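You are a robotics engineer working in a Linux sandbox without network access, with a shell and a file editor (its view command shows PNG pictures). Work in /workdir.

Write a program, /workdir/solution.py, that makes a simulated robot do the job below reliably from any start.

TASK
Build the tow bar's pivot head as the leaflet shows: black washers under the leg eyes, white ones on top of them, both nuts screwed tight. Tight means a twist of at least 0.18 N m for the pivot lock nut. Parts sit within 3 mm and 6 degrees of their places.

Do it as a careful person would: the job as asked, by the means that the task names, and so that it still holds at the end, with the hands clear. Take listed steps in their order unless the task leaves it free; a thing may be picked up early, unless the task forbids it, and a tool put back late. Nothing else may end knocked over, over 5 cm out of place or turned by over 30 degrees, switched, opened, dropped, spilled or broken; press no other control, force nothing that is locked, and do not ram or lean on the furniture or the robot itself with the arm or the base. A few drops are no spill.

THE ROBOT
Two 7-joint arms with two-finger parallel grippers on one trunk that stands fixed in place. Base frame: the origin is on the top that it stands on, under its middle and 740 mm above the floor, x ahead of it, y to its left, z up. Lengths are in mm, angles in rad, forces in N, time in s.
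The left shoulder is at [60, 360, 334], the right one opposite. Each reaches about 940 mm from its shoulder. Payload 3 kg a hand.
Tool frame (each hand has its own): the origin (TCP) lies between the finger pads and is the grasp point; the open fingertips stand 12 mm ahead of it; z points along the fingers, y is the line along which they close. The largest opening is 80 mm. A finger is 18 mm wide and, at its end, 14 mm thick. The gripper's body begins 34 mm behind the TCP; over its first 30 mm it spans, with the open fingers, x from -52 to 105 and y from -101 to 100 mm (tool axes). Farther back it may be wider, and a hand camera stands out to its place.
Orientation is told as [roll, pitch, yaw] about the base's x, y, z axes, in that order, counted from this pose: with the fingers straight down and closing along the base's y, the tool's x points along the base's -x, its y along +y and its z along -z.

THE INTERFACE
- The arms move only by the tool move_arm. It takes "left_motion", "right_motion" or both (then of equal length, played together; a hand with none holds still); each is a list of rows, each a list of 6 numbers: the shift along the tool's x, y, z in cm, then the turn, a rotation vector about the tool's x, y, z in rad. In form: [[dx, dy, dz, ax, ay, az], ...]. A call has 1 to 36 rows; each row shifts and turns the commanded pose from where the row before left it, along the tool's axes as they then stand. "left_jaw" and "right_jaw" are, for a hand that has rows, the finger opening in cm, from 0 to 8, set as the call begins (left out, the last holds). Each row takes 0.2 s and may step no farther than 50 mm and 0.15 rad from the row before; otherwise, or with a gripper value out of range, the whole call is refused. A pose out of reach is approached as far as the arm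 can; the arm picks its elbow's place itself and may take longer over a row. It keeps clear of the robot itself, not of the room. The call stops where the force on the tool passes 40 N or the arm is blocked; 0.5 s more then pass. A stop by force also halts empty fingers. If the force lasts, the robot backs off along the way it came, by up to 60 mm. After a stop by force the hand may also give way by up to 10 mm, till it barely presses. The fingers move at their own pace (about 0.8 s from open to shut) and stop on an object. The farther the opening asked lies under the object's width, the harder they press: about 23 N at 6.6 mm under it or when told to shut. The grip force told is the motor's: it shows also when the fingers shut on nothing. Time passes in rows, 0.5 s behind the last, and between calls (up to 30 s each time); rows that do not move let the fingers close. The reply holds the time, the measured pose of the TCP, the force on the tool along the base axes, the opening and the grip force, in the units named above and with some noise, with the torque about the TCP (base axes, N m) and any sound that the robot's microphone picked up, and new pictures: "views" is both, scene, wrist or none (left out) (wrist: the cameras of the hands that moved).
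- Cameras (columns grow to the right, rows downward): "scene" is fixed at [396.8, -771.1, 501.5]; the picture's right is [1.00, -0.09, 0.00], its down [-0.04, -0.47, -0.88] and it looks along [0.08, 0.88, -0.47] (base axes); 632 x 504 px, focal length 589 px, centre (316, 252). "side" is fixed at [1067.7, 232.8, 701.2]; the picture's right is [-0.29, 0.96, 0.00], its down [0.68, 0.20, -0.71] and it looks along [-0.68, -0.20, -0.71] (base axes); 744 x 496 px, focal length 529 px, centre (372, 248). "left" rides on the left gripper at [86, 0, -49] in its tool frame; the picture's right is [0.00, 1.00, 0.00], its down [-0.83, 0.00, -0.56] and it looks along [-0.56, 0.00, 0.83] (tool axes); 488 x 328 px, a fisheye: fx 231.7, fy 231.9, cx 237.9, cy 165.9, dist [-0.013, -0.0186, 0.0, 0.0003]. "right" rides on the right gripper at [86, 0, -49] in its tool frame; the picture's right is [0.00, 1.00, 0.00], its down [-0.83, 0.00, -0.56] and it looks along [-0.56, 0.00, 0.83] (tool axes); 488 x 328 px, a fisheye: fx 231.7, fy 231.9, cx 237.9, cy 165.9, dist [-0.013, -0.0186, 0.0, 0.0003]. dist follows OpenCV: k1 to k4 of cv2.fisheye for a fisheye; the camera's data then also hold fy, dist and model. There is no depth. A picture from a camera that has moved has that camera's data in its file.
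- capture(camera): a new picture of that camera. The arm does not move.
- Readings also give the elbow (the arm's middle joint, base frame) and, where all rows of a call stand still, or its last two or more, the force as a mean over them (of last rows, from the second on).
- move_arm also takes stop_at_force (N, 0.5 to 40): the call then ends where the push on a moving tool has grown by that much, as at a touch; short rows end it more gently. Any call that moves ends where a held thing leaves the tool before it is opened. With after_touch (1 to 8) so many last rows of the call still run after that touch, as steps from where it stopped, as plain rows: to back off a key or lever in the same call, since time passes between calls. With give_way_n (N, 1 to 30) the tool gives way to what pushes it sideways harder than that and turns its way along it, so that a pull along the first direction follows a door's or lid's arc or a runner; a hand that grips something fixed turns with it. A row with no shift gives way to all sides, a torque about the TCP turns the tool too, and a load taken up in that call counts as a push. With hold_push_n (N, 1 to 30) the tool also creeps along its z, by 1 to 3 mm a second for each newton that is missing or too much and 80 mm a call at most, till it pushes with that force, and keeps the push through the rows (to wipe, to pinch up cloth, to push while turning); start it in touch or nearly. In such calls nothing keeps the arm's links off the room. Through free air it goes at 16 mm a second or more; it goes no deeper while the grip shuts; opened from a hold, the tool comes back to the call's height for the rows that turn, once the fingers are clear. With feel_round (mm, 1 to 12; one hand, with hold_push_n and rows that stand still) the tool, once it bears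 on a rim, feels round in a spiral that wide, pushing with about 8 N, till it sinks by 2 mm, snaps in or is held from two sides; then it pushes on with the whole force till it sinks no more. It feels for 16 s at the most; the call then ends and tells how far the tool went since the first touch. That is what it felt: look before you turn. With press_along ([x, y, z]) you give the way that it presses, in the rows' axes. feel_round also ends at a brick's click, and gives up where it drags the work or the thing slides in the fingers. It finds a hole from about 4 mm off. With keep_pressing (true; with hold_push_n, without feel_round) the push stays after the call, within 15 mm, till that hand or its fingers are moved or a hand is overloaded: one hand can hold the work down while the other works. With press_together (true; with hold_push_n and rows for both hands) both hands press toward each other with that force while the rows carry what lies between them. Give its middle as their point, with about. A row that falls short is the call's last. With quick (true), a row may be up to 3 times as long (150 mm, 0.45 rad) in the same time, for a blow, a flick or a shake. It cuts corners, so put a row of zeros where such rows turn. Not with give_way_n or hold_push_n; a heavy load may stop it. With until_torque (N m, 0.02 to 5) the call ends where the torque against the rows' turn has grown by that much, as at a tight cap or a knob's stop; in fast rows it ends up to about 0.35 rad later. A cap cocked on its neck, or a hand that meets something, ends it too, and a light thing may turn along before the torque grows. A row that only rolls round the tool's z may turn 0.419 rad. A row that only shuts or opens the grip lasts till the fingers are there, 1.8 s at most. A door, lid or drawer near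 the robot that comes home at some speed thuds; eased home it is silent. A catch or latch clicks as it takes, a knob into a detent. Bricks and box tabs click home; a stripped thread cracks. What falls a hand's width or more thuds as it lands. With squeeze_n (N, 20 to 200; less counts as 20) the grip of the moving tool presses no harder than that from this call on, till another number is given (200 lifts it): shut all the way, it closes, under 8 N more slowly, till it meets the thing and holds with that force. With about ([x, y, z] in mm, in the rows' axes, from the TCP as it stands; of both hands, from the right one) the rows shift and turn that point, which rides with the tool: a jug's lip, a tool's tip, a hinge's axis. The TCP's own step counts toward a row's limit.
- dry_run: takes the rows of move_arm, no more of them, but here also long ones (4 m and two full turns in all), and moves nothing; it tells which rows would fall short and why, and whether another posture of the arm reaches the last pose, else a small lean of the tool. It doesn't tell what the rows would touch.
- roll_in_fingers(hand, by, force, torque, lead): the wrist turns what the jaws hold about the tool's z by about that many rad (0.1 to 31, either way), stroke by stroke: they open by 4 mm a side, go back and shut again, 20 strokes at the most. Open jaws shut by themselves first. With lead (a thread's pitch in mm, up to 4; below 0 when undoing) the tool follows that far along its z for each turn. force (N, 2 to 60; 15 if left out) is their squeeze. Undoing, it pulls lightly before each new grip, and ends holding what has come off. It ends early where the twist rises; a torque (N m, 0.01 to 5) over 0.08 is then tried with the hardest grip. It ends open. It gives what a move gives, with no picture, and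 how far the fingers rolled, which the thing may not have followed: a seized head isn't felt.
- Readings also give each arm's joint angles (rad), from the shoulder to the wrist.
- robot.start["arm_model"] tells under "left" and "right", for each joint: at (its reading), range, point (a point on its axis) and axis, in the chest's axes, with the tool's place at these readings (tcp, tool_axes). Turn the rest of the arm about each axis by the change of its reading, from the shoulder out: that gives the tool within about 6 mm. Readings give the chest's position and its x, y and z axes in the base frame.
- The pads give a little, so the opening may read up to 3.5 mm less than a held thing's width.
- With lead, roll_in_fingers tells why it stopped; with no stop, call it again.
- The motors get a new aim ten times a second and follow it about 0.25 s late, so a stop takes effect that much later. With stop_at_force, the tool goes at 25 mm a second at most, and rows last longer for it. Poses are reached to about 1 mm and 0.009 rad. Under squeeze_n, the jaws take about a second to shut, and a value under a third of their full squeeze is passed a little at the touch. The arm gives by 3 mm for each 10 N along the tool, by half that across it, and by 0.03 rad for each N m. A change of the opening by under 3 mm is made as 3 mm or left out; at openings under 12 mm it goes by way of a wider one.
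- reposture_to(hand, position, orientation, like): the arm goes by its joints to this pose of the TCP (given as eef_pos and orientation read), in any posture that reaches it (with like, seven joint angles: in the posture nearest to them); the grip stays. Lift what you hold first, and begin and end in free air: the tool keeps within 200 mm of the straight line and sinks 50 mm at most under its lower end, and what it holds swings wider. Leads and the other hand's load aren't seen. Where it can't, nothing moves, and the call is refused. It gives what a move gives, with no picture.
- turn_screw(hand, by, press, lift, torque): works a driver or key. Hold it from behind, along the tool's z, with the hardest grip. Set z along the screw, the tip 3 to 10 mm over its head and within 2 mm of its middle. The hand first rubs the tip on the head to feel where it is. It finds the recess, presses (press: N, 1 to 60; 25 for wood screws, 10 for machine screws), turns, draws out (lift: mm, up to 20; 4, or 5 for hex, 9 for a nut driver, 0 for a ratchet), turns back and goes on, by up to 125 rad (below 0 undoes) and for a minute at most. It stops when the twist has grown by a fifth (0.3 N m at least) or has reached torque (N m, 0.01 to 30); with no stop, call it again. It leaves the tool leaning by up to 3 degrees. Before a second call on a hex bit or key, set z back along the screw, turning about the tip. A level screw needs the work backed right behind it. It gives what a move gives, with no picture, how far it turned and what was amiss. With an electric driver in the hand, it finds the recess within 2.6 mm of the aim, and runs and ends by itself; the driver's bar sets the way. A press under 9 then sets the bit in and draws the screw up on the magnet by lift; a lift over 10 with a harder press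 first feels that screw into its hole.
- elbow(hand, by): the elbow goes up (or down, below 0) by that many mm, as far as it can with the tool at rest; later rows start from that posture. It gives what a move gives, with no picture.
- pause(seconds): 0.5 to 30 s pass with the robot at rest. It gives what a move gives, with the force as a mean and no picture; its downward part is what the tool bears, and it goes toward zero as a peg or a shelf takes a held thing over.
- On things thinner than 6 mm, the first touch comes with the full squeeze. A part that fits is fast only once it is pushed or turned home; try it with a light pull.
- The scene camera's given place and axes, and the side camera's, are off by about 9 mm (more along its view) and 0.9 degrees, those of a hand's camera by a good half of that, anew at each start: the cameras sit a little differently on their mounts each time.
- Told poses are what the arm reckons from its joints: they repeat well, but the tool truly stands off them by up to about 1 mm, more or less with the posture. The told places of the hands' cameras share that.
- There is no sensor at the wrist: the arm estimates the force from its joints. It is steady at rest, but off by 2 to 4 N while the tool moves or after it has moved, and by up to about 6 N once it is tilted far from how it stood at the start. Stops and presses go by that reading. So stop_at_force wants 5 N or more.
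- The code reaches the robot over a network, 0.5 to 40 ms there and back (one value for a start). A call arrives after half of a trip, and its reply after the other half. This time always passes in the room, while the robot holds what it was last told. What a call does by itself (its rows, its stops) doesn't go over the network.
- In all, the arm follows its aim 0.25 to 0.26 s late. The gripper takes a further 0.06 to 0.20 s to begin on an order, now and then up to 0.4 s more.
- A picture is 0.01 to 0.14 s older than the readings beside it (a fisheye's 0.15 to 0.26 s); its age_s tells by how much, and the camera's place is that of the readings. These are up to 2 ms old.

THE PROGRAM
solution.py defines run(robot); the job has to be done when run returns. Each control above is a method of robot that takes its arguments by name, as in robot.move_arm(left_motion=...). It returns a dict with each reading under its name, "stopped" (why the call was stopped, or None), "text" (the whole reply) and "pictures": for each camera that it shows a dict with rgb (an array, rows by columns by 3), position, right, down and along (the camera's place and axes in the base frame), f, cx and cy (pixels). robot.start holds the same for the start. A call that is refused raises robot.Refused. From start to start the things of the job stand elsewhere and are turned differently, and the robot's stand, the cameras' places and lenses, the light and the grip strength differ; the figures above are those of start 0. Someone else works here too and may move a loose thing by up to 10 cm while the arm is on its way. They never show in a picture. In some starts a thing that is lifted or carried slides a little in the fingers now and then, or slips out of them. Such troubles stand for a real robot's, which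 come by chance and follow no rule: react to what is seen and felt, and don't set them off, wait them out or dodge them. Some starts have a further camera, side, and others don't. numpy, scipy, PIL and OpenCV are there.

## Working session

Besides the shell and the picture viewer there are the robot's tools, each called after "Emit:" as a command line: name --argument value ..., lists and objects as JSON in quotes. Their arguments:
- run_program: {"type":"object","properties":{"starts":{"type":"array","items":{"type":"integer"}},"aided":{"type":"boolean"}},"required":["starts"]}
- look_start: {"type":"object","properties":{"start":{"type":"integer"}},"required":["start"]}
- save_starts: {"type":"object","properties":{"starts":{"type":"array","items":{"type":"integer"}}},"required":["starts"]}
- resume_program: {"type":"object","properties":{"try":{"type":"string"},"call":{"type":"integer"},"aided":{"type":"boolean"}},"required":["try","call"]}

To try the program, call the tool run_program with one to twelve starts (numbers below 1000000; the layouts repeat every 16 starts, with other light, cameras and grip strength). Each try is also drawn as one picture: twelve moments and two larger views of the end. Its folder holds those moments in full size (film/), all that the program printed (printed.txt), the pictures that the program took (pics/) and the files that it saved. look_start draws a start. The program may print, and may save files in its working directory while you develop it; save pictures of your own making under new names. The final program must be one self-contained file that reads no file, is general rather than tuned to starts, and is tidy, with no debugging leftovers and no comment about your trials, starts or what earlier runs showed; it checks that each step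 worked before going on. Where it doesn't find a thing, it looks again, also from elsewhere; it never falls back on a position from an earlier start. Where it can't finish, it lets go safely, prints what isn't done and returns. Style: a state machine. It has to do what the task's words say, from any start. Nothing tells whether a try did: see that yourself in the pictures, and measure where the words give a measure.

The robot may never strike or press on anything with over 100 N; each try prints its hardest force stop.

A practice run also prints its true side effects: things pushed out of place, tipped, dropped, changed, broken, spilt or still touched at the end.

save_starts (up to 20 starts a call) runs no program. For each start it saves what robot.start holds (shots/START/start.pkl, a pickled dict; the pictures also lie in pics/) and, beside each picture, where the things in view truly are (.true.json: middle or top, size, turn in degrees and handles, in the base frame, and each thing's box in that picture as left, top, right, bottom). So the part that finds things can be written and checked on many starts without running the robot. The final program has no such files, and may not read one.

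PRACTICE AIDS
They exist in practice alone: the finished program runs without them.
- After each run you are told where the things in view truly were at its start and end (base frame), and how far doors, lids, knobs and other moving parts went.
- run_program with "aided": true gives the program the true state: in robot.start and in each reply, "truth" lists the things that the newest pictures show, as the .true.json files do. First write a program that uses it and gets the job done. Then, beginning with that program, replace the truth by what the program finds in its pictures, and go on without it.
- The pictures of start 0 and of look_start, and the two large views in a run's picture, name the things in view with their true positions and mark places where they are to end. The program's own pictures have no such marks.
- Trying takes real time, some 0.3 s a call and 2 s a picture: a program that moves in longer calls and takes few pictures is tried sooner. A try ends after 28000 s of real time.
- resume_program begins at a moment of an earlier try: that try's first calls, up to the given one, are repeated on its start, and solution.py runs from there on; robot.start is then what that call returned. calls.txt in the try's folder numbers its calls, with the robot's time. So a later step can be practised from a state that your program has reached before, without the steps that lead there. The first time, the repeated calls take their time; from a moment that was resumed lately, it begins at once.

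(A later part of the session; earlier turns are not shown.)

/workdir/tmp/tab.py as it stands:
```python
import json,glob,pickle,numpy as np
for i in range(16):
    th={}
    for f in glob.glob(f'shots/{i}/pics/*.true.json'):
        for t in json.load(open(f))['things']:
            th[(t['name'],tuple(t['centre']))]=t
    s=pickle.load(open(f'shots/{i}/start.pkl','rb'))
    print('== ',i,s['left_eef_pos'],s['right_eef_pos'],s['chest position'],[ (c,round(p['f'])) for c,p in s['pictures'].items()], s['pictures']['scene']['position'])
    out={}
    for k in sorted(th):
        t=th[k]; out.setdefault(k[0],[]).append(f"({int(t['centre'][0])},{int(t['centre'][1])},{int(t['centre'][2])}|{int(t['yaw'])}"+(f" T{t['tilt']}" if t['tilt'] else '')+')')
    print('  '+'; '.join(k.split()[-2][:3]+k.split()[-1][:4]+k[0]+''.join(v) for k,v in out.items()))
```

```bash
cd /workdir; ls; ls dev tmp runs; cat dev/xlib.py; cat dev/geo.py; cat dev/fit0.py; cat dev/mont.py
```

```text
dev
pics
runs
shots
solution.py
start0
tmp
dev:
e1.py
e2.py
e3.py
e4.py
e5.py
e6.py
fit0.py
geo.py
mont.py
xlib.py

runs:
002_start7
003_start0
004_start0
005_start0
006_start0
007_start0
008_start0
009_start0
010_start0
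011_start0
012_start0

tmp:
a.png
b.png
cal0.pkl
leaf.png
m_scene0.png
m_scene1.png
m_scene2.png
m_scene3.png
m_side0.png
m_side1.png
m_side2.png
m_side3.png
t.py
t2.py
tab.py
import numpy as np, cv2, pickle, time
from scipy.spatial.transform import Rotation as Rot
R0=np.diag([-1.,1.,-1.])
def ori(rpy): return Rot.from_euler('xyz',rpy).as_matrix()@R0
def down(yaw,tilt=0.): # tilt>0: fingers lean forward (away from camera)
    return Rot.from_euler('z',np.radians(yaw)).as_matrix()@Rot.from_euler('y',-np.radians(tilt)).as_matrix()@R0
class X:
    def __init__(s,robot):
        s.r=robot; s.last=robot.start; s.log=[]; s.cmd={h:s.pose(h) for h in('left','right')}
    def pose(s,h): return np.array(s.last[h+'_eef_pos'],float),ori(s.last[h+'_orientation'])
    def rows(s,h,p,R,step=45.,turn=.14,start=None):
        p0,Ra=start or s.cmd[h]
        p=np.array(p,float)
        rv=Rot.from_matrix(Ra.T@R).as_rotvec()
        n=int(max(1,np.ceil(np.linalg.norm(p-p0)/step),np.ceil(np.linalg.norm(rv)/turn)))
        out=[]
        for k in range(n):
            Rk=Ra@Rot.from_rotvec(rv*k/n).as_matrix()
            out.append([float(v) for v in list(Rk.T@(p-p0)/n/10)+list(rv/n)])
        return out
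    def go(s,h,p,R=None,jaw=None,step=45.,turn=.14,pad=0,say=True,**kw):
        if R is None: R=s.cmd[h][1]
        p=np.array(p,float); p0=s.cmd[h][0]
        rows=s.rows(h,p,R,step,turn)+[[0.]*6]*pad
        while rows:
            a={h+'_motion':rows[:36]}; rows=rows[36:]
            if jaw is not None: a[h+'_jaw']=jaw/10
            s.last=s.r.move_arm(**a,**kw)
            if s.last['stopped']: break
        s.cmd[h]=(p,R)
        if s.last['stopped']:
            d=(p-p0)/(np.linalg.norm(p-p0)+1e-9); s.cmd[h]=(p0+d*((s.pose(h)[0]-p0)@d),R)
        if 'hold_push_n' in kw: s.cmd[h]=(s.pose(h)[0],R)
        if say:
            q,Rq=s.pose(h)
            print(f"t{s.last['time']:.1f} {h} go {np.round(p,1)} err {np.round(q-p,1)} rot {np.round(Rot.from_matrix(Rq@R.T).as_rotvec(),3)} F {s.last[h+'_contact_force']} T {s.last[h+'_torque']} w {s.last[h+'_gripper_width']} g {s.last[h+'_grip_force']} stop {(s.last['stopped'] or '')[:60]}")
        return s.last
    def shot(s,cam,tag=''):
        r=s.r.capture(camera=cam)
        s.log.append((tag,cam,r))
        return r
    def save(s): pickle.dump(s.log,open('log.pkl','wb'))
def fk(robot,h,q):
    m=robot.start['arm_model'][h]; p=np.array(m['tcp'],float); R=np.array(m['tool_axes']).T
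    for i in range(6,-1,-1):
        T=Rot.from_rotvec(np.array(m['axis'][i])*(q[i]-m['at'][i])).as_matrix(); a=np.array(m['point'][i])
        p=a+T@(p-a); R=T@R
    return p+robot.start['chest position'],R
def joints(x,h,q):
    p,R=fk(x.r,h,q); o=Rot.from_matrix(R@R0).as_euler('xyz')
    x.last=x.r.reposture_to(hand=h,position=[float(v) for v in p],orientation=[float(v) for v in o],like=[float(v) for v in q])
    x.cmd[h]=x.pose(h)
    print('JOINTS',x.last['time'],np.round(q,2),x.last[h+'_joint angles'],np.round(p),x.last[h+'_eef_pos'],x.last['stopped'])
def seq(x,h,pts):
    rows=[];(p0,R)=x.cmd[h]; y0=pts[0][1];t0=0
    for p,y,t in pts[1:]:
        n=max(1,int(np.ceil(abs(y-y0)/60)))
        for k in range(1,n+1):
            pk=p0+(np.array(p)-p0)/(n-k+1); Rk=down(y0+(y-y0)*k/n,t0+(t-t0)*k/n)
            rows+=x.rows(h,pk,Rk,9999,9,start=(p0,R)); p0,R=pk,Rk
        y0=y;t0=t
    return rows
def brief(t):
    import re
    m=re.findall(r'short by ([\d.]+) mm',t)
    return f" {'ok' if 'short' not in t else (m[-1][:-2] if m else '?')+('B' if 'body' in t else '')+('O' if 'other arm' in t else '')+('J' if 'joint' in t else '')+('P' if 'another' in t else ''):>5}"
import numpy as np, cv2, json, pickle
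from scipy.spatial.transform import Rotation as Rot
class Cam:
    def __init__(s,d,rgb=None):
        s.p=np.array(d['position'],float); M=np.array([d['right'],d['down'],d['along']],float).T
        u,_,v=np.linalg.svd(M); s.R=u@v
        s.f=np.array([d['f'],d.get('fy',d['f'])]); s.c=np.array([d['cx'],d['cy']]); s.k=d.get('dist'); s.rgb=d.get('rgb',rgb)
    def proj(s,P):
        q=(np.asarray(P,float)-s.p)@s.R
        if s.k is None: return q[...,:2]/q[...,2:]*s.f+s.c
        r=np.hypot(q[...,0],q[...,1])+1e-12; t=np.arctan2(r,q[...,2]); t2=t*t;k=s.k
        td=t*(1+t2*(k[0]+t2*(k[1]+t2*(k[2]+t2*k[3]))))
        return q[...,:2]*(td/r)[...,None]*s.f+s.c
    def ray(s,uv):
        m=(np.asarray(uv,float)-s.c)/s.f
        if s.k is None:
            d=np.concatenate([m,np.ones(m.shape[:-1]+(1,))],-1); d/=np.linalg.norm(d,axis=-1,keepdims=True); return d@s.R.T
        td=np.linalg.norm(m,axis=-1)+1e-12; t=td.copy();k=s.k
        for _ in range(12): t2=t*t; t=td/(1+t2*(k[0]+t2*(k[1]+t2*(k[2]+t2*k[3]))))
        return np.concatenate([m*(np.sin(t)/td)[...,None],np.cos(t)[...,None]],-1)@s.R.T
    def hit(s,uv,z):
        d=s.ray(uv); return s.p+d*((z-s.p[2])/d[...,2])[...,None]
    def ortho(s,o,ex,ey,w,h,res):
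        a=(np.arange(int(w/res))-(int(w/res)-1)/2)*res; b=(np.arange(int(h/res))-(int(h/res)-1)/2)*res
        P=np.array(o,float)+a[None,:,None]*np.array(ex)-b[:,None,None]*np.array(ey)
        uv=s.proj(P).astype(np.float32)
        return cv2.remap(s.rgb,uv[...,0],uv[...,1],cv2.INTER_CUBIC)
def load(path):
    return Cam(json.load(open(path+'.json')),cv2.imread(path+'.png')[...,::-1].copy())
def grid(im,res,step=10):
    im=im.copy();H,W=im.shape[:2]
    for k in range(-40,41):
        x=int(round((W-1)/2+k*step/res));y=int(round((H-1)/2-k*step/res))
        for j in range(-40,41):
            yy=int(round((H-1)/2-j*step/res))
            cv2.circle(im,(x,yy),1,(0,255,255) if (k%5 or j%5) else (255,0,255),-1)
        if k%2==0:
            cv2.putText(im,str(k*step),(x-8,10),0,.33,(255,255,255));cv2.putText(im,str(k*step),(0,y+3),0,.33,(255,255,255))
    return im
import sys; sys.path.insert(0,'/workdir/dev')
from geo import *; from mont import mont
from scipy.optimize import least_squares
from scipy.ndimage import map_coordinates
import copy
def circle(c,r,n=48,a0=0,a1=2*np.pi):
    a=a0+(a1-a0)*(np.arange(n)+.5)/n
    N=np.stack([np.cos(a),np.sin(a),0*a],1); return np.array(c,float)+r*N, np.stack([-np.sin(a),np.cos(a),0*a],1)
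def seg(a,b,n=12,m=.08):
    a=np.array(a,float);b=np.array(b,float);t=np.linspace(m,1-m,n)[:,None]
    return a+(b-a)*t, np.tile((b-a)/np.linalg.norm(b-a),(n,1))
def place(PT,x,y,yaw,z=0):
    R=Rot.from_euler('z',yaw).as_matrix(); return PT[0]@R.T+[x,y,z],PT[1]@R.T
def cat(l): return np.concatenate([a for a,b in l]),np.concatenate([b for a,b in l])
def corrected(c,m):
    k=copy.copy(c); k.p=c.p+c.R@m[:3]; k.R=c.R@Rot.from_rotvec(m[3:6]).as_matrix(); return k
def search(c,P,T,w):
    uv=c.proj(P); t=c.proj(P+.05*T)-uv; t/=np.linalg.norm(t,axis=1,keepdims=True); n=np.stack([t[:,1],-t[:,0]],1)
    s=np.arange(-w-1,w+1.01,.25)
    if not hasattr(c,'fl'): c.fl=cv2.GaussianBlur(c.rgb.astype(np.float32),(0,0),.6)
    pr=0
    for o in(-1,0,1):
        q=(uv[:,None]+s[None,:,None]*n[:,None]+o*t[:,None]).astype(np.float32)
        pr=pr+cv2.remap(c.fl,q[...,0],q[...,1],cv2.INTER_CUBIC)/3
    g=np.linalg.norm(pr[:,4:]-pr[:,:-4],axis=2); s=s[2:-2]
    pk=(g[:,1:-1]>g[:,:-2])&(g[:,1:-1]>=g[:,2:])
    sc=g[:,1:-1]*pk*np.exp(-.5*(s[1:-1]/w)**2); i=sc.argmax(1)+1; r=np.arange(len(P))
    a,b,d=g[r,i-1],g[r,i],g[r,i+1]; off=s[i]+.25*.5*(a-d)/np.minimum(a-2*b+d,-1e-6)
    ok=(sc.max(1)>4)&(uv[:,0]>5)&(uv[:,0]<482)&(uv[:,1]>4)&(uv[:,1]<235)&(np.linalg.norm(uv-c.c,axis=1)<225)
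    return uv+off[:,None]*n,n,ok
def solve(cams,model,par,free,prior={},ws=(8,5,3,2,1.5)):
    par=dict(par); keys=list(free)
    def unpack(v):
        p=dict(par);i=0
        for k in keys:
            n=np.size(par[k]); p[k]=v[i:i+n] if np.ndim(par[k]) else v[i]; i+=n
        return p
    def cam(p,j): 
        k=corrected(cams[j][1],p['m'+cams[j][0]]); k.p=k.p+p.get('d%d'%j,0); return k
    v=np.concatenate([np.atleast_1d(par[k]) for k in keys]).astype(float)
    for w in ws:
        p=unpack(v); obs=[]
        for j in range(len(cams)):
            k=cam(p,j);P,T,vis=model(p,k,j); q,n,ok=search(k,P,T,w); obs.append((q,n,ok&vis))
        def res(v):
            p=unpack(v);o=[]
            for j,(q,n,ok) in enumerate(obs):
                k=cam(p,j); P=model(p,k,j)[0]; o.append(((k.proj(P[ok])-q[ok])*n[ok]).sum(1))
            for k,(mu,sd) in prior.items(): o.append(np.atleast_1d((p[k]-mu)/sd))
            return np.concatenate(o)
        nobs=sum(o[2].sum() for o in obs)
        for it in range(2):
            r0=res(v); J=np.stack([(res(v+1e-4*e)-r0)/1e-4 for e in np.eye(len(v))],1)
            d=np.zeros(len(v))
            for _ in range(5):
                W=1/(1+((r0+J@d)/(w/4))**2); W[nobs:]=1
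                d=-np.linalg.solve(J.T@(J*W[:,None])+1e-3*np.eye(len(v)),J.T@(W*r0))
            v=v+d
    p=unpack(v); ims=[]
    for j,(q,n,ok) in enumerate(obs):
        k=cam(p,j);P,T,vis=model(p,k,j); uv=k.proj(P); im=cv2.resize(k.rgb[...,::-1],None,fx=3,fy=3,interpolation=cv2.INTER_CUBIC)
        e=((uv-q)*n).sum(1)
        for a,o,vv,ee in zip(uv,ok,vis,e):
            if vv: cv2.circle(im,tuple(int(round(x*3+1)) for x in a),1,(0,255,0) if o and abs(ee)<.5 else (0,0,255),-1)
        ims.append(im)
    print('median res',np.median(np.abs(res(v))))
    return p,ims
import cv2,sys,numpy as np
def mont(files,out,cols=3,scale=1.,rot=False,labels=None):
    ims=[]
    for k,f in enumerate(files):
        im=cv2.imread(f) if isinstance(f,str) else f
        if rot: im=im[::-1,::-1]
        im=cv2.resize(im,None,fx=scale,fy=scale,interpolation=cv2.INTER_CUBIC if scale>1 else cv2.INTER_AREA)
        lab=labels[k] if labels else (f.split('/')[-1][:-4] if isinstance(f,str) else str(k))
        cv2.putText(im,lab,(2,12),0,.45,(0,0,0),3);cv2.putText(im,lab,(2,12),0,.45,(0,255,255),1)
        ims.append(im)
    H=max(i.shape[0] for i in ims);W=max(i.shape[1] for i in ims)
    o=np.zeros((H*((len(ims)+cols-1)//cols),W*cols,3),np.uint8)
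    for k,i in enumerate(ims): o[k//cols*H:k//cols*H+i.shape[0],k%cols*W:k%cols*W+i.shape[1]]=i
    cv2.imwrite(out,o)
if __name__=='__main__':
    mont(sys.argv[5:],sys.argv[1],int(sys.argv[2]),float(sys.argv[3]),int(sys.argv[4]))
```

View /workdir/start0/pics/000_scene.png

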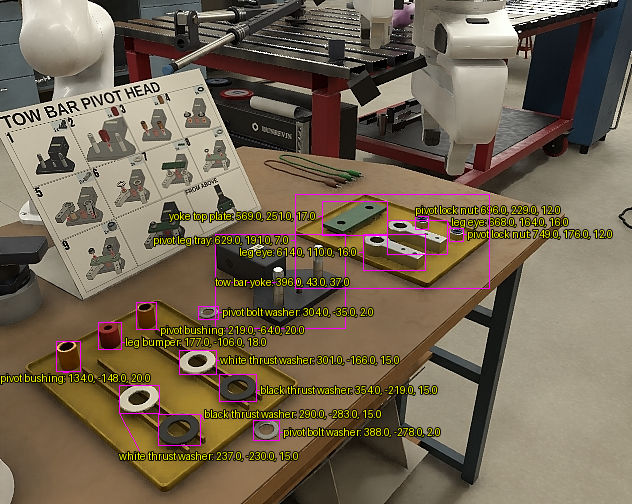

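View /workdir/tmp/leaf.png

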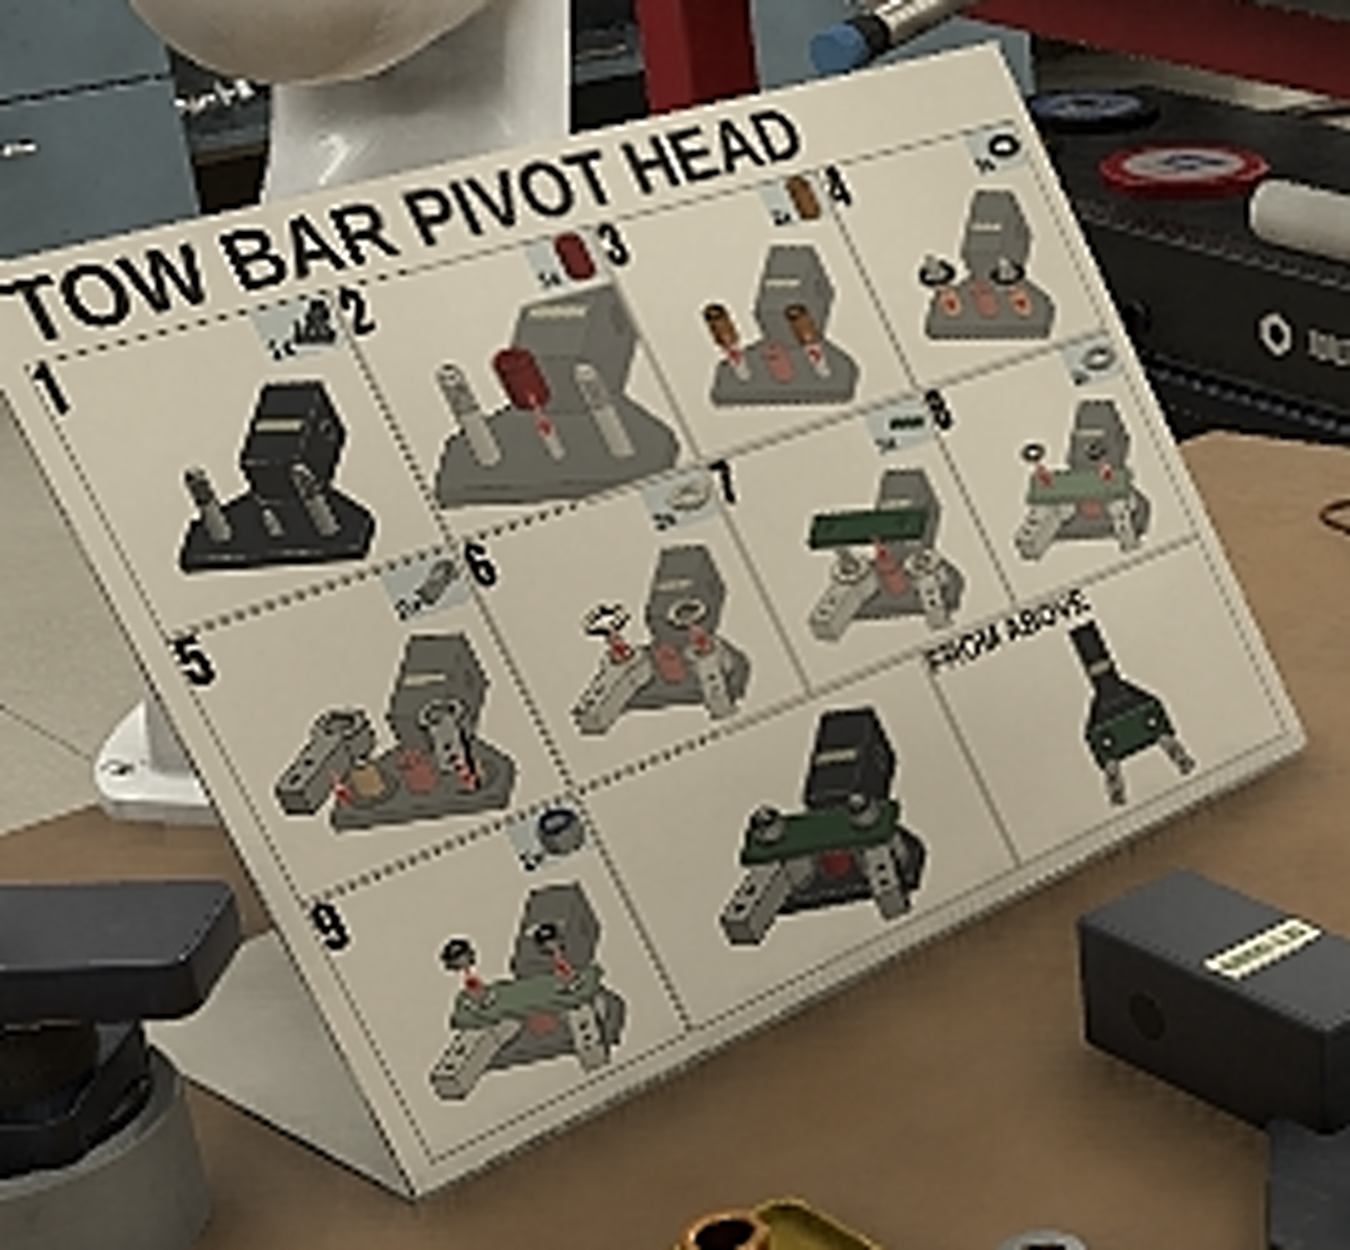

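```bash
cd /workdir; cat tmp/t.py; ls runs/003_start0/pics | head -80; ls runs/006_start0/pics | grep png; python3 tmp/tab.py | head -60; cat shots/0/pics/000_scene.true.json | head -80
```

```text
import sys; sys.path.insert(0,'dev')
from fit0 import *
import glob
cams=[('R',load('runs/003_start0/pics/%03d_right'%i)) for i in (5,23,26,28,31)]+[('L',load(f[:-4])) for f in sorted(glob.glob('runs/004_start0/pics/*left.png'))[1:8]]
def model(p,k,j):
    a=p['a']; W=p['W'];zt=p['zt']
    poly=[(-W,p['y0']),(W,p['y0']),(W,p['y1']),(p['x2'],p['y2']),(-p['x2'],p['y2']),(-W,p['y1'])]
    L=[circle((-a,0,p['zb']),p['rb'],24),circle((a,0,p['zb']),p['rb'],24),circle((0,p['yp'],p['zp']),p['rp'],16)]
    n0=sum(len(l[0]) for l in L)
    for i in (0,1,2,4,5): L.append(seg(poly[i]+(zt,),poly[(i+1)%6]+(zt,),16))
    B=[(-p['bw'],p['by0']),(p['bw'],p['by0']),(p['bw'],p['by1']),(-p['bw'],p['by1'])]
    for i in (0,1,2,3): L.append(seg(B[i]+(p['bz'],),B[(i+1)%4]+(p['bz'],),16))
    n1=sum(len(l[0]) for l in L)
    B=[(-p['lw'],p['ly0']),(p['lw'],p['ly0']),(p['lw'],p['ly1']),(-p['lw'],p['ly1'])]
    for i in range(4): L.append(seg(B[i]+(p['lz'],),B[(i+1)%4]+(p['lz'],),8))
    P,T=place(cat(L),*p['yoke'])
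    N=np.cross(T,[0,0,1]); vis=((k.p-P)*N).sum(1)<0; vis[:n0]=True; vis[n1:]=True
    return P,T,vis
par=dict(mR=np.zeros(6),mL=np.zeros(6),yoke=np.array([443,-4,np.pi/4]),a=46,W=78,zt=10,y0=-32,y1=22,x2=32,y2=67,zb=73,rb=6.5,yp=0,zp=31,rp=3.9,bw=25,by0=48.5,by1=165,bz=49,lw=20,ly0=93,ly1=107,lz=51)
p,ims=solve(cams,model,par,['mR','mL','yoke'],ws=(20,20,14,10,8,6,4))
fr=[k for k in par if k not in('zb','x2')]
for j in range(len(cams)): p['d%d'%j]=np.zeros(3); 
p,ims=solve(cams,model,p,fr,ws=(6,4,3,2))
p,ims=solve(cams,model,p,fr+['d%d'%j for j in range(len(cams))],prior={'d%d'%j:(0,.3) for j in range(len(cams))},ws=(2,1.5,1.5))
for k,v in p.items(): print(k,np.round(v,4 if k[0]=='m' or k=='yoke' else 2),end='; ')
pickle.dump(p,open('tmp/cal0.pkl','wb'))
print([(j,np.round(c.p)) for j,(h,c) in enumerate(cams)])
mont([ims[i] for i in (2,3,5,7)],'tmp/a.png',2,.55)
000_left.json
000_left.png
000_right.json
000_right.png
000_scene.json
000_scene.png
000_side.json
000_side.png
005_right.json
005_right.png
007_right.json
007_right.png
010_right.json
010_right.png
011_scene.json
011_scene.png
014_right.json
014_right.png
016_right.json
016_right.png
019_right.json
019_right.png
021_right.json
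021_right.png
023_right.json
023_right.png
026_right.json
026_right.png
028_right.json
028_right.png
031_right.json
031_right.png
033_right.json
033_right.png
036_right.json
036_right.png
038_right.json
038_right.png
040_right.json
040_right.png
043_right.json
043_right.png
000_left.png
000_right.png
000_scene.png
000_side.png
018_right.png
022_right.png
024_side.png
037_right.png
041_right.png
043_side.png
060_right.png
063_right.png
068_right.png
070_side.png
086_right.png
090_right.png
092_side.png
109_right.png
111_right.png
116_right.png
118_side.png
135_left.png
137_left.png
142_left.png
144_side.png
159_left.png
163_left.png
165_side.png
182_right.png
184_right.png
189_right.png
191_side.png
206_right.png
210_right.png
212_side.png
226_left.png
228_left.png
233_left.png
235_side.png
251_right.png
253_right.png
258_right.png
260_side.png
275_right.png
278_right.png
280_side.png
296_left.png
298_side.png
==  0 [586.9, 298.3, 344.7] [593.6, -160.0, 297.5] [0.0, -0.0, 334.1] [('scene', 589), ('right', 232), ('left', 232), ('side', 529)] [ 396.8 -771.1  501.5]
  thrwashb(290,-283,15|45)(354,-219,15|45); legbumpl(177,-106,18|45); legeyel(614,110,16|45)(668,164,16|45); bolwashp(304,-35,2|-50)(388,-278,2|96); pivbushp(134,-148,20|45)(219,-64,20|45); legtrayp(629,191,7|45); locnutp(696,229,12|45)(749,176,12|45); baryoket(396,43,37|45); thrwashw(237,-230,15|45)(301,-166,15|45); topplaty(569,251,17|45)
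==  1 [506.6, 238.1, 270.4] [546.1, -149.9, 263.4] [-0.2, -0.1, 334.2] [('scene', 692), ('right', 232), ('left', 232), ('side', 519)] [1634.6  -12.4  424.6]
  thrwashb(263,-266,15|42)(329,-205,15|42); legbumpl(158,-84,18|42); legeyel(614,110,16|45)(668,164,16|45); bolwashp(90,-173,10|-5 T40)(492,-138,2|-130); pivbushp(113,-125,20|42)(202,-44,20|42); legtrayp(629,191,7|45); locnutp(696,229,12|45)(749,176,12|45); baryoket(392,6,37|42); thrwashw(212,-211,15|42)(279,-150,15|42); topplaty(569,251,17|45)
==  2 [527.3, 263.9, 275.3] [624.9, -224.6, 314.5] [-0.1, -0.1, 334.0] [('scene', 639), ('right', 232), ('left', 232), ('side', 524)] [1226.6  306.5  315. ]
  thrwashb(305,-300,15|45)(369,-236,15|45); legbumpl(192,-123,18|45); legeyel(614,110,16|45)(668,164,16|45); bolwashp(380,-301,10|-160 T41)(465,-145,2|-162); pivbushp(149,-166,20|45)(234,-81,20|45); legtrayp(629,191,7|45); locnutp(696,229,12|45)(749,176,12|45); baryoket(411,9,37|47); thrwashw(252,-247,15|45)(316,-183,15|45); topplaty(569,251,17|45)
==  3 [600.3, 262.4, 254.0] [538.7, -239.4, 352.5] [-0.2, -0.0, 334.1] [('scene', 570), ('right', 232), ('left', 232), ('side', 681)] [ 237.1 -773.8  432. ]
  thrwashb(290,-283,15|45)(354,-219,15|45); legbumpl(177,-106,18|45); legeyel(614,110,16|45)(668,164,16|45); bolwashp(332,-101,9|-36 T31)(360,-316,2|-1); pivbushp(134,-148,20|45)(219,-64,20|45); legtrayp(629,191,7|45); locnutp(696,229,12|45)(749,176,12|45); baryoket(396,18,37|40); thrwashw(237,-230,15|45)(301,-166,15|45); topplaty(569,251,17|45)
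==  4 [587.4, 286.9, 311.0] [565.7, -248.5, 309.2] [-0.0, -0.0, 334.0] [('scene', 692), ('right', 232), ('left', 232), ('side', 514)] [1486.9  535.2  401.3]
  thrwashb(295,-290,15|46)(357,-225,15|46); legbumpl(178,-116,18|46); legeyel(614,110,16|45)(668,164,16|45); bolwashp(360,-107,2|167)(587,-78,2|-159); pivbushp(137,-159,20|46)(220,-73,20|46); legtrayp(629,191,7|45); locnutp(696,229,12|45)(749,176,12|45); baryoket(406,15,37|45); thrwashw(241,-238,15|46)(303,-173,15|46); topplaty(569,251,17|45)
==  5 [553.3, 283.2, 350.6] [490.2, -271.0, 272.2] [-0.0, -0.1, 334.0] [('scene', 589), ('right', 232), ('left', 232), ('side', 681)] [1083.   416.3  411.3]
  thrwashb(262,-327,15|46)(324,-261,15|46); bulplugb(510,407,7|-135 T90); legbumpl(144,-153,18|46); legeyel(579,75,16|45)(632,128,16|45); bolwashp(250,-153,6|-17)(459,-199,2|-39); pivbushp(103,-196,20|46)(186,-109,20|46); locnutp(660,194,12|45)(713,141,12|45); baryoket(350,-12,37|44); thrwashw(207,-275,15|46)(269,-210,15|46); topplaty(534,216,17|45)
==  6 [601.7, 340.6, 274.9] [576.2, -260.9, 345.3] [0.1, -0.2, 334.0] [('scene', 561), ('right', 232), ('left', 232), ('side', 625)] [1115.6  401.6  493. ]
  thrwashb(290,-283,15|45)(354,-219,15|45); bulplugb(546,443,7|-135 T90); legbumpl(177,-106,18|45); legeyel(614,110,16|45)(668,164,16|45); bolwashp(142,-276,2|73)(231,68,2|-83); pivbushp(134,-148,20|45)(219,-64,20|45); locnutp(696,229,12|45)(749,176,12|45); baryoket(374,8,37|48); thrwashw(237,-230,15|45)(301,-166,15|45); topplaty(569,251,17|45)
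==  7 [542.8, 257.9, 350.1] [625.5, -247.0, 292.2] [0.1, 0.0, 333.8] [('scene', 587), ('right', 232), ('left', 232), ('side', 681)] [ 372.4 -828.3  349.9]
  thrwashb(267,-259,15|42)(333,-198,15|42); legbumpl(162,-77,18|42); legeyel(614,110,16|45)(668,164,16|45); bolwashp(337,-122,12|111 T28)(529,-148,2|38); pivbushp(118,-117,20|42)(206,-36,20|42); legtrayp(629,191,7|45); locnutp(696,229,12|45)(749,176,12|45); baryoket(386,12,37|51); thrwashw(216,-203,15|42)(283,-142,15|42); topplaty(569,251,17|45)
==  8 [553.0, 259.6, 350.6] [571.0, -149.9, 305.2] [-0.2, 0.0, 334.0] [('scene', 613), ('right', 232), ('left', 232), ('side', 643)] [1255.   135.8  519.4]
  thrwashb(290,-278,15|45)(354,-214,15|45); legbumpl(178,-100,18|45); legeyel(614,110,16|45)(668,164,16|45); bolwashp(47,-156,2|-36)(235,86,2|166); pivbushp(135,-142,20|45)(221,-58,20|45); legtrayp(629,191,7|45); locnutp(696,229,12|45)(749,176,12|45); baryoket(389,14,37|48); thrwashw(237,-224,15|45)(301,-161,15|45); topplaty(569,251,17|45)
==  9 [632.8, 290.4, 334.9] [539.8, -194.1, 294.4] [-0.1, -0.1, 333.8] [('scene', 567), ('right', 232), ('left', 232), ('side', 597)] [1242.4  109.1  403.4]
  thrwashb(268,-330,15|47)(330,-263,15|47); legbumpl(148,-157,18|47); legeyel(579,75,16|45)(633,128,16|45); bolwashp(410,-200,2|82)(493,-175,2|-87); pivbushp(108,-201,20|47)(189,-113,20|47); legtrayp(594,156,7|45); locnutp(660,194,12|45)(713,141,12|45); baryoket(339,-24,37|44); thrwashw(213,-279,15|47)(274,-213,15|47); topplaty(534,216,17|45)
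==  10 [624.9, 187.5, 299.3] [455.0, -257.8, 319.0] [0.0, 0.0, 334.1] [('scene', 586), ('right', 232), ('left', 232), ('side', 613)] [1192.9   -7.6  526.8]
  thrwashb(254,-346,15|38)(325,-291,15|38); legbumpl(163,-157,18|38); legeyel(579,75,16|45)(633,128,16|45); bolwashp(207,34,2|-114)(216,-352,6|-171); pivbushp(116,-194,20|38)(211,-120,20|38); legtrayp(594,156,7|45); locnutp(660,194,12|45)(713,141,12|45); baryoket(350,-18,37|43); thrwashw(208,-287,15|38)(279,-232,15|38); topplaty(534,216,17|45)
==  11 [542.7, 230.4, 303.2] [623.5, -135.0, 279.0] [0.1, -0.0, 334.0] [('scene', 692), ('right', 232), ('left', 232), ('side', 681)] [1618.5  213.9  453.2]
  thrwashb(276,-259,15|48)(336,-192,15|48); legbumpl(154,-88,18|48); legeyel(614,110,16|45)(668,164,16|45); bolwashp(293,-368,2|-64)(506,-114,2|6); pivbushp(114,-133,20|48)(194,-44,20|48); legtrayp(629,191,7|45); locnutp(696,229,12|45)(749,176,12|45); baryoket(401,21,37|39); thrwashw(220,-209,15|48)(281,-142,15|48); topplaty(569,251,17|45)
==  12 [457.1, 262.7, 335.3] [638.0, -199.4, 333.3] [0.0, 0.0, 334.0] [('scene', 630), ('right', 232), ('left', 232), ('side', 681)] [1275.9  157.1  317.4]
  thrwashb(290,-283,15|45)(354,-219,15|45); legbumpl(177,-106,18|45); legeyel(614,110,16|45)(668,164,16|45); bolwashp(195,-379,2|-44)(209,39,2|-80); pivbushp(134,-148,20|45)(219,-64,20|45); healeafp(198,250,133|43); locnutp(696,229,12|45)(749,176,12|45); baryoket(396,-1,37|61); thrwashw(237,-230,15|45)(301,-166,15|45); topplaty(569,251,17|45)
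==  13 [616.8, 280.1, 352.9] [554.2, -197.4, 306.8] [0.2, -0.1, 333.9] [('scene', 627), ('right', 232), ('left', 232), ('side', 591)] [ 456.  -915.8  355.8]
  thrwashb(290,-274,15|46)(352,-209,15|46); legbumpl(173,-99,18|46); legeyel(614,110,16|45)(668,164,16|45); bolwashp(245,-391,2|150)(269,81,2|-136); pivbushp(132,-142,20|46)(215,-56,20|46); legtrayp(629,191,7|45); locnutp(696,229,12|45)(749,176,12|45); baryoket(406,30,37|44); thrwashw(236,-222,15|46)(298,-157,15|46); topplaty(569,251,17|45)
==  14 [551.4, 251.6, 301.7] [580.2, -135.9, 295.6] [0.0, 0.0, 334.1] [('scene', 624), ('right', 232), ('left', 232), ('side', 589)] [1267.7  136.   479.6]
  thrwashb(290,-283,15|45)(354,-219,15|45); legbumpl(177,-106,18|45); legeyel(614,110,16|45)(668,164,16|45); bolwashp(71,-120,2|-63)(453,-149,2|-83); pivbushp(134,-148,20|45)(219,-64,20|45); legtrayp(629,191,7|45); locnutp(696,229,12|45)(749,176,12|45); baryoket(396,43,37|45); thrwashw(237,-230,15|45)(301,-166,15|45); topplaty(569,251,17|45)
==  15 [506.8, 332.8, 326.8] [548.1, -195.9, 287.9] [0.0, -0.0, 334.0] [('scene', 692), ('right', 232), ('left', 232), ('side', 681)] [1420.8  545.1  644.8]
  thrwashb(290,-283,15|45)(354,-219,15|45); bulplugb(546,443,7|-135 T90); legbumpl(177,-106,18|45); legeyel(614,110,16|45)(668,164,16|45); bolwashp(239,-394,2|160)(463,-145,2|140); pivbushp(134,-148,20|45)(219,-64,20|45); locnutp(696,229,12|45)(749,176,12|45); baryoket(396,43,37|45); thrwashw(237,-230,15|45)(301,-166,15|45); topplaty(569,251,17|45)
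{"time_s": 0.0, "things": [{"name": "tow bar yoke", "centre": [396.0, 43.0, 37.0], "size": [156.0, 197.0, 73.0], "yaw": 45.0, "tilt": 0, "foot_top_z": [0.0, 73.0], "box": [215, 234, 345, 328]}, {"name": "pivot bushing", "centre": [134.0, -148.0, 20.0], "size": [24.0, 24.0, 31.0], "yaw": 45.0, "tilt": 0, "foot_top_z": [4.0, 35.0], "box": [56, 341, 80, 371]}, {"name": "black thrust washer", "centre": [290.0, -283.0, 15.0], "size": [46.0, 46.0, 4.0], "yaw": 45.0, "tilt": 0, "foot_top_z": [13.0, 17.0], "box": [158, 414, 200, 445]}, {"name": "leg eye", "centre": [614.0, 110.0, 16.0], "size": [46.0, 115.0, 23.0], "yaw": 45.0, "tilt": 0, "foot_top_z": [4.0, 27.0], "box": [363, 234, 425, 270]}, {"name": "white thrust washer", "centre": [237.0, -230.0, 15.0], "size": [46.0, 46.0, 4.0], "yaw": 45.0, "tilt": 0, "foot_top_z": [13.0, 17.0], "box": [119, 385, 159, 413]}, {"name": "pivot bolt washer", "centre": [388.0, -278.0, 2.0], "size": [30.0, 30.0, 3.0], "yaw": 96.0, "tilt": 0, "foot_top_z": [0.0, 3.0], "box": [253, 420, 279, 440]}, {"name": "pivot bushing", "centre": [219.0, -64.0, 20.0], "size": [24.0, 24.0, 31.0], "yaw": 45.0, "tilt": 0, "foot_top_z": [4.0, 35.0], "box": [136, 302, 156, 329]}, {"name": "black thrust washer", "centre": [354.0, -219.0, 15.0], "size": [46.0, 46.0, 4.0], "yaw": 45.0, "tilt": 0, "foot_top_z": [13.0, 17.0], "box": [219, 374, 256, 401]}, {"name": "leg eye", "centre": [668.0, 164.0, 16.0], "size": [46.0, 115.0, 23.0], "yaw": 45.0, "tilt": 0, "foot_top_z": [4.0, 27.0], "box": [387, 220, 447, 254]}, {"name": "white thrust washer", "centre": [301.0, -166.0, 15.0], "size": [46.0, 46.0, 4.0], "yaw": 45.0, "tilt": 0, "foot_top_z": [13.0, 17.0], "box": [179, 350, 216, 374]}, {"name": "pivot bolt washer", "centre": [304.0, -35.0, 2.0], "size": [30.0, 30.0, 3.0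], "yaw": -50.0, "tilt": 0, "foot_top_z": [0.0, 3.0], "box": [198, 306, 218, 319]}, {"name": "leg bumper", "centre": [177.0, -106.0, 18.0], "size": [26.0, 26.0, 28.0], "yaw": 45.0, "tilt": 0, "foot_top_z": [4.0, 32.0], "box": [98, 322, 121, 349]}, {"name": "yoke top plate", "centre": [569.0, 251.0, 17.0], "size": [144.0, 50.0, 8.0], "yaw": 45.0, "tilt": 0, "foot_top_z": [13.0, 21.0], "box": [322, 201, 387, 235]}, {"name": "pivot lock nut", "centre": [749.0, 176.0, 12.0], "size": [24.0, 28.0, 16.0], "yaw": 45.0, "tilt": 0, "foot_top_z": [4.0, 20.0], "box": [449, 228, 463, 241]}, {"name": "pivot lock nut", "centre": [696.0, 229.0, 12.0], "size": [24.0, 28.0, 16.0], "yaw": 45.0, "tilt": 0, "foot_top_z": [4.0, 20.0], "box": [415, 216, 428, 229]}, {"name": "pivot leg tray", "centre": [629.0, 191.0, 7.0], "size": [230.0, 290.0, 13.0], "yaw": 45.0, "tilt": 0, "foot_top_z": [0.0, 13.0], "box": [295, 194, 489, 288]}]}
```

```bash
cd /workdir; python3 dev/mont.py tmp/a.png 4 0.85 1 runs/003_start0/pics/0{05,07,10,14,16,19,21,23,26,28,31,33,36,38,40,43}_right.png; python3 dev/mont.py tmp/b.png 4 0.85 1 runs/006_start0/pics/{018,022,037,041,086,090}_right.png runs/006_start0/pics/{135,137,142,163}_left.png runs/006_start0/pics/{184,189}_right.png runs/006_start0/pics/228_left.png runs/006_start0/pics/{253,275}_right.png runs/006_start0/pics/296_left.png; cat dev/e3.py | head -70
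```

```text
def run(robot):
    x=X(robot); rng=np.random.default_rng(0); D=[]
    try:
        x.go('left',[500,560,380],down(0),say=False)
        c=np.array([475.3,28.2,110])
        for k in range(60):
            p=c+rng.uniform(-3,3,3); yaw=45+rng.uniform(-1,1)
            x.go('right',p,down(yaw),say=False,pad=k%2)
            D.append(list(p)+[np.radians(yaw)]+x.last['right_eef_pos']+x.last['right_orientation']+x.last['right_joint angles'])
        np.save('q.npy',D)
        x.go('right',[475.3,28.2,50],down(45),jaw=50)
        x.go('right',[475.3,28.2,25],down(45),step=1.5,stop_at_force=6)
        x.shot('right');x.shot('side')
        x.go('right',[475.3,28.2,110],down(45),jaw=50)
        x.go('right',[475.3,28.2,110],down(135),jaw=30)
        x.go('right',[475.3,28.2,50],down(135))
        x.go('right',[475.3,28.2,25],down(135),step=1.5,stop_at_force=6)
        x.shot('right');x.shot('side')
        x.go('right',[475.3,28.2,110],down(135))
        x.go('right',[475.3+25.5,28.2-25.5,110],down(135))
        x.go('right',[475.3+25.5,28.2-25.5,50],down(135))
        x.go('right',[475.3+25.5,28.2-25.5,25],down(135),step=1.5,stop_at_force=6)
        x.shot('right');x.shot('side')
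        x.go('right',[475.3+25.5,28.2-25.5,110],down(135))
    finally: x.save()
```

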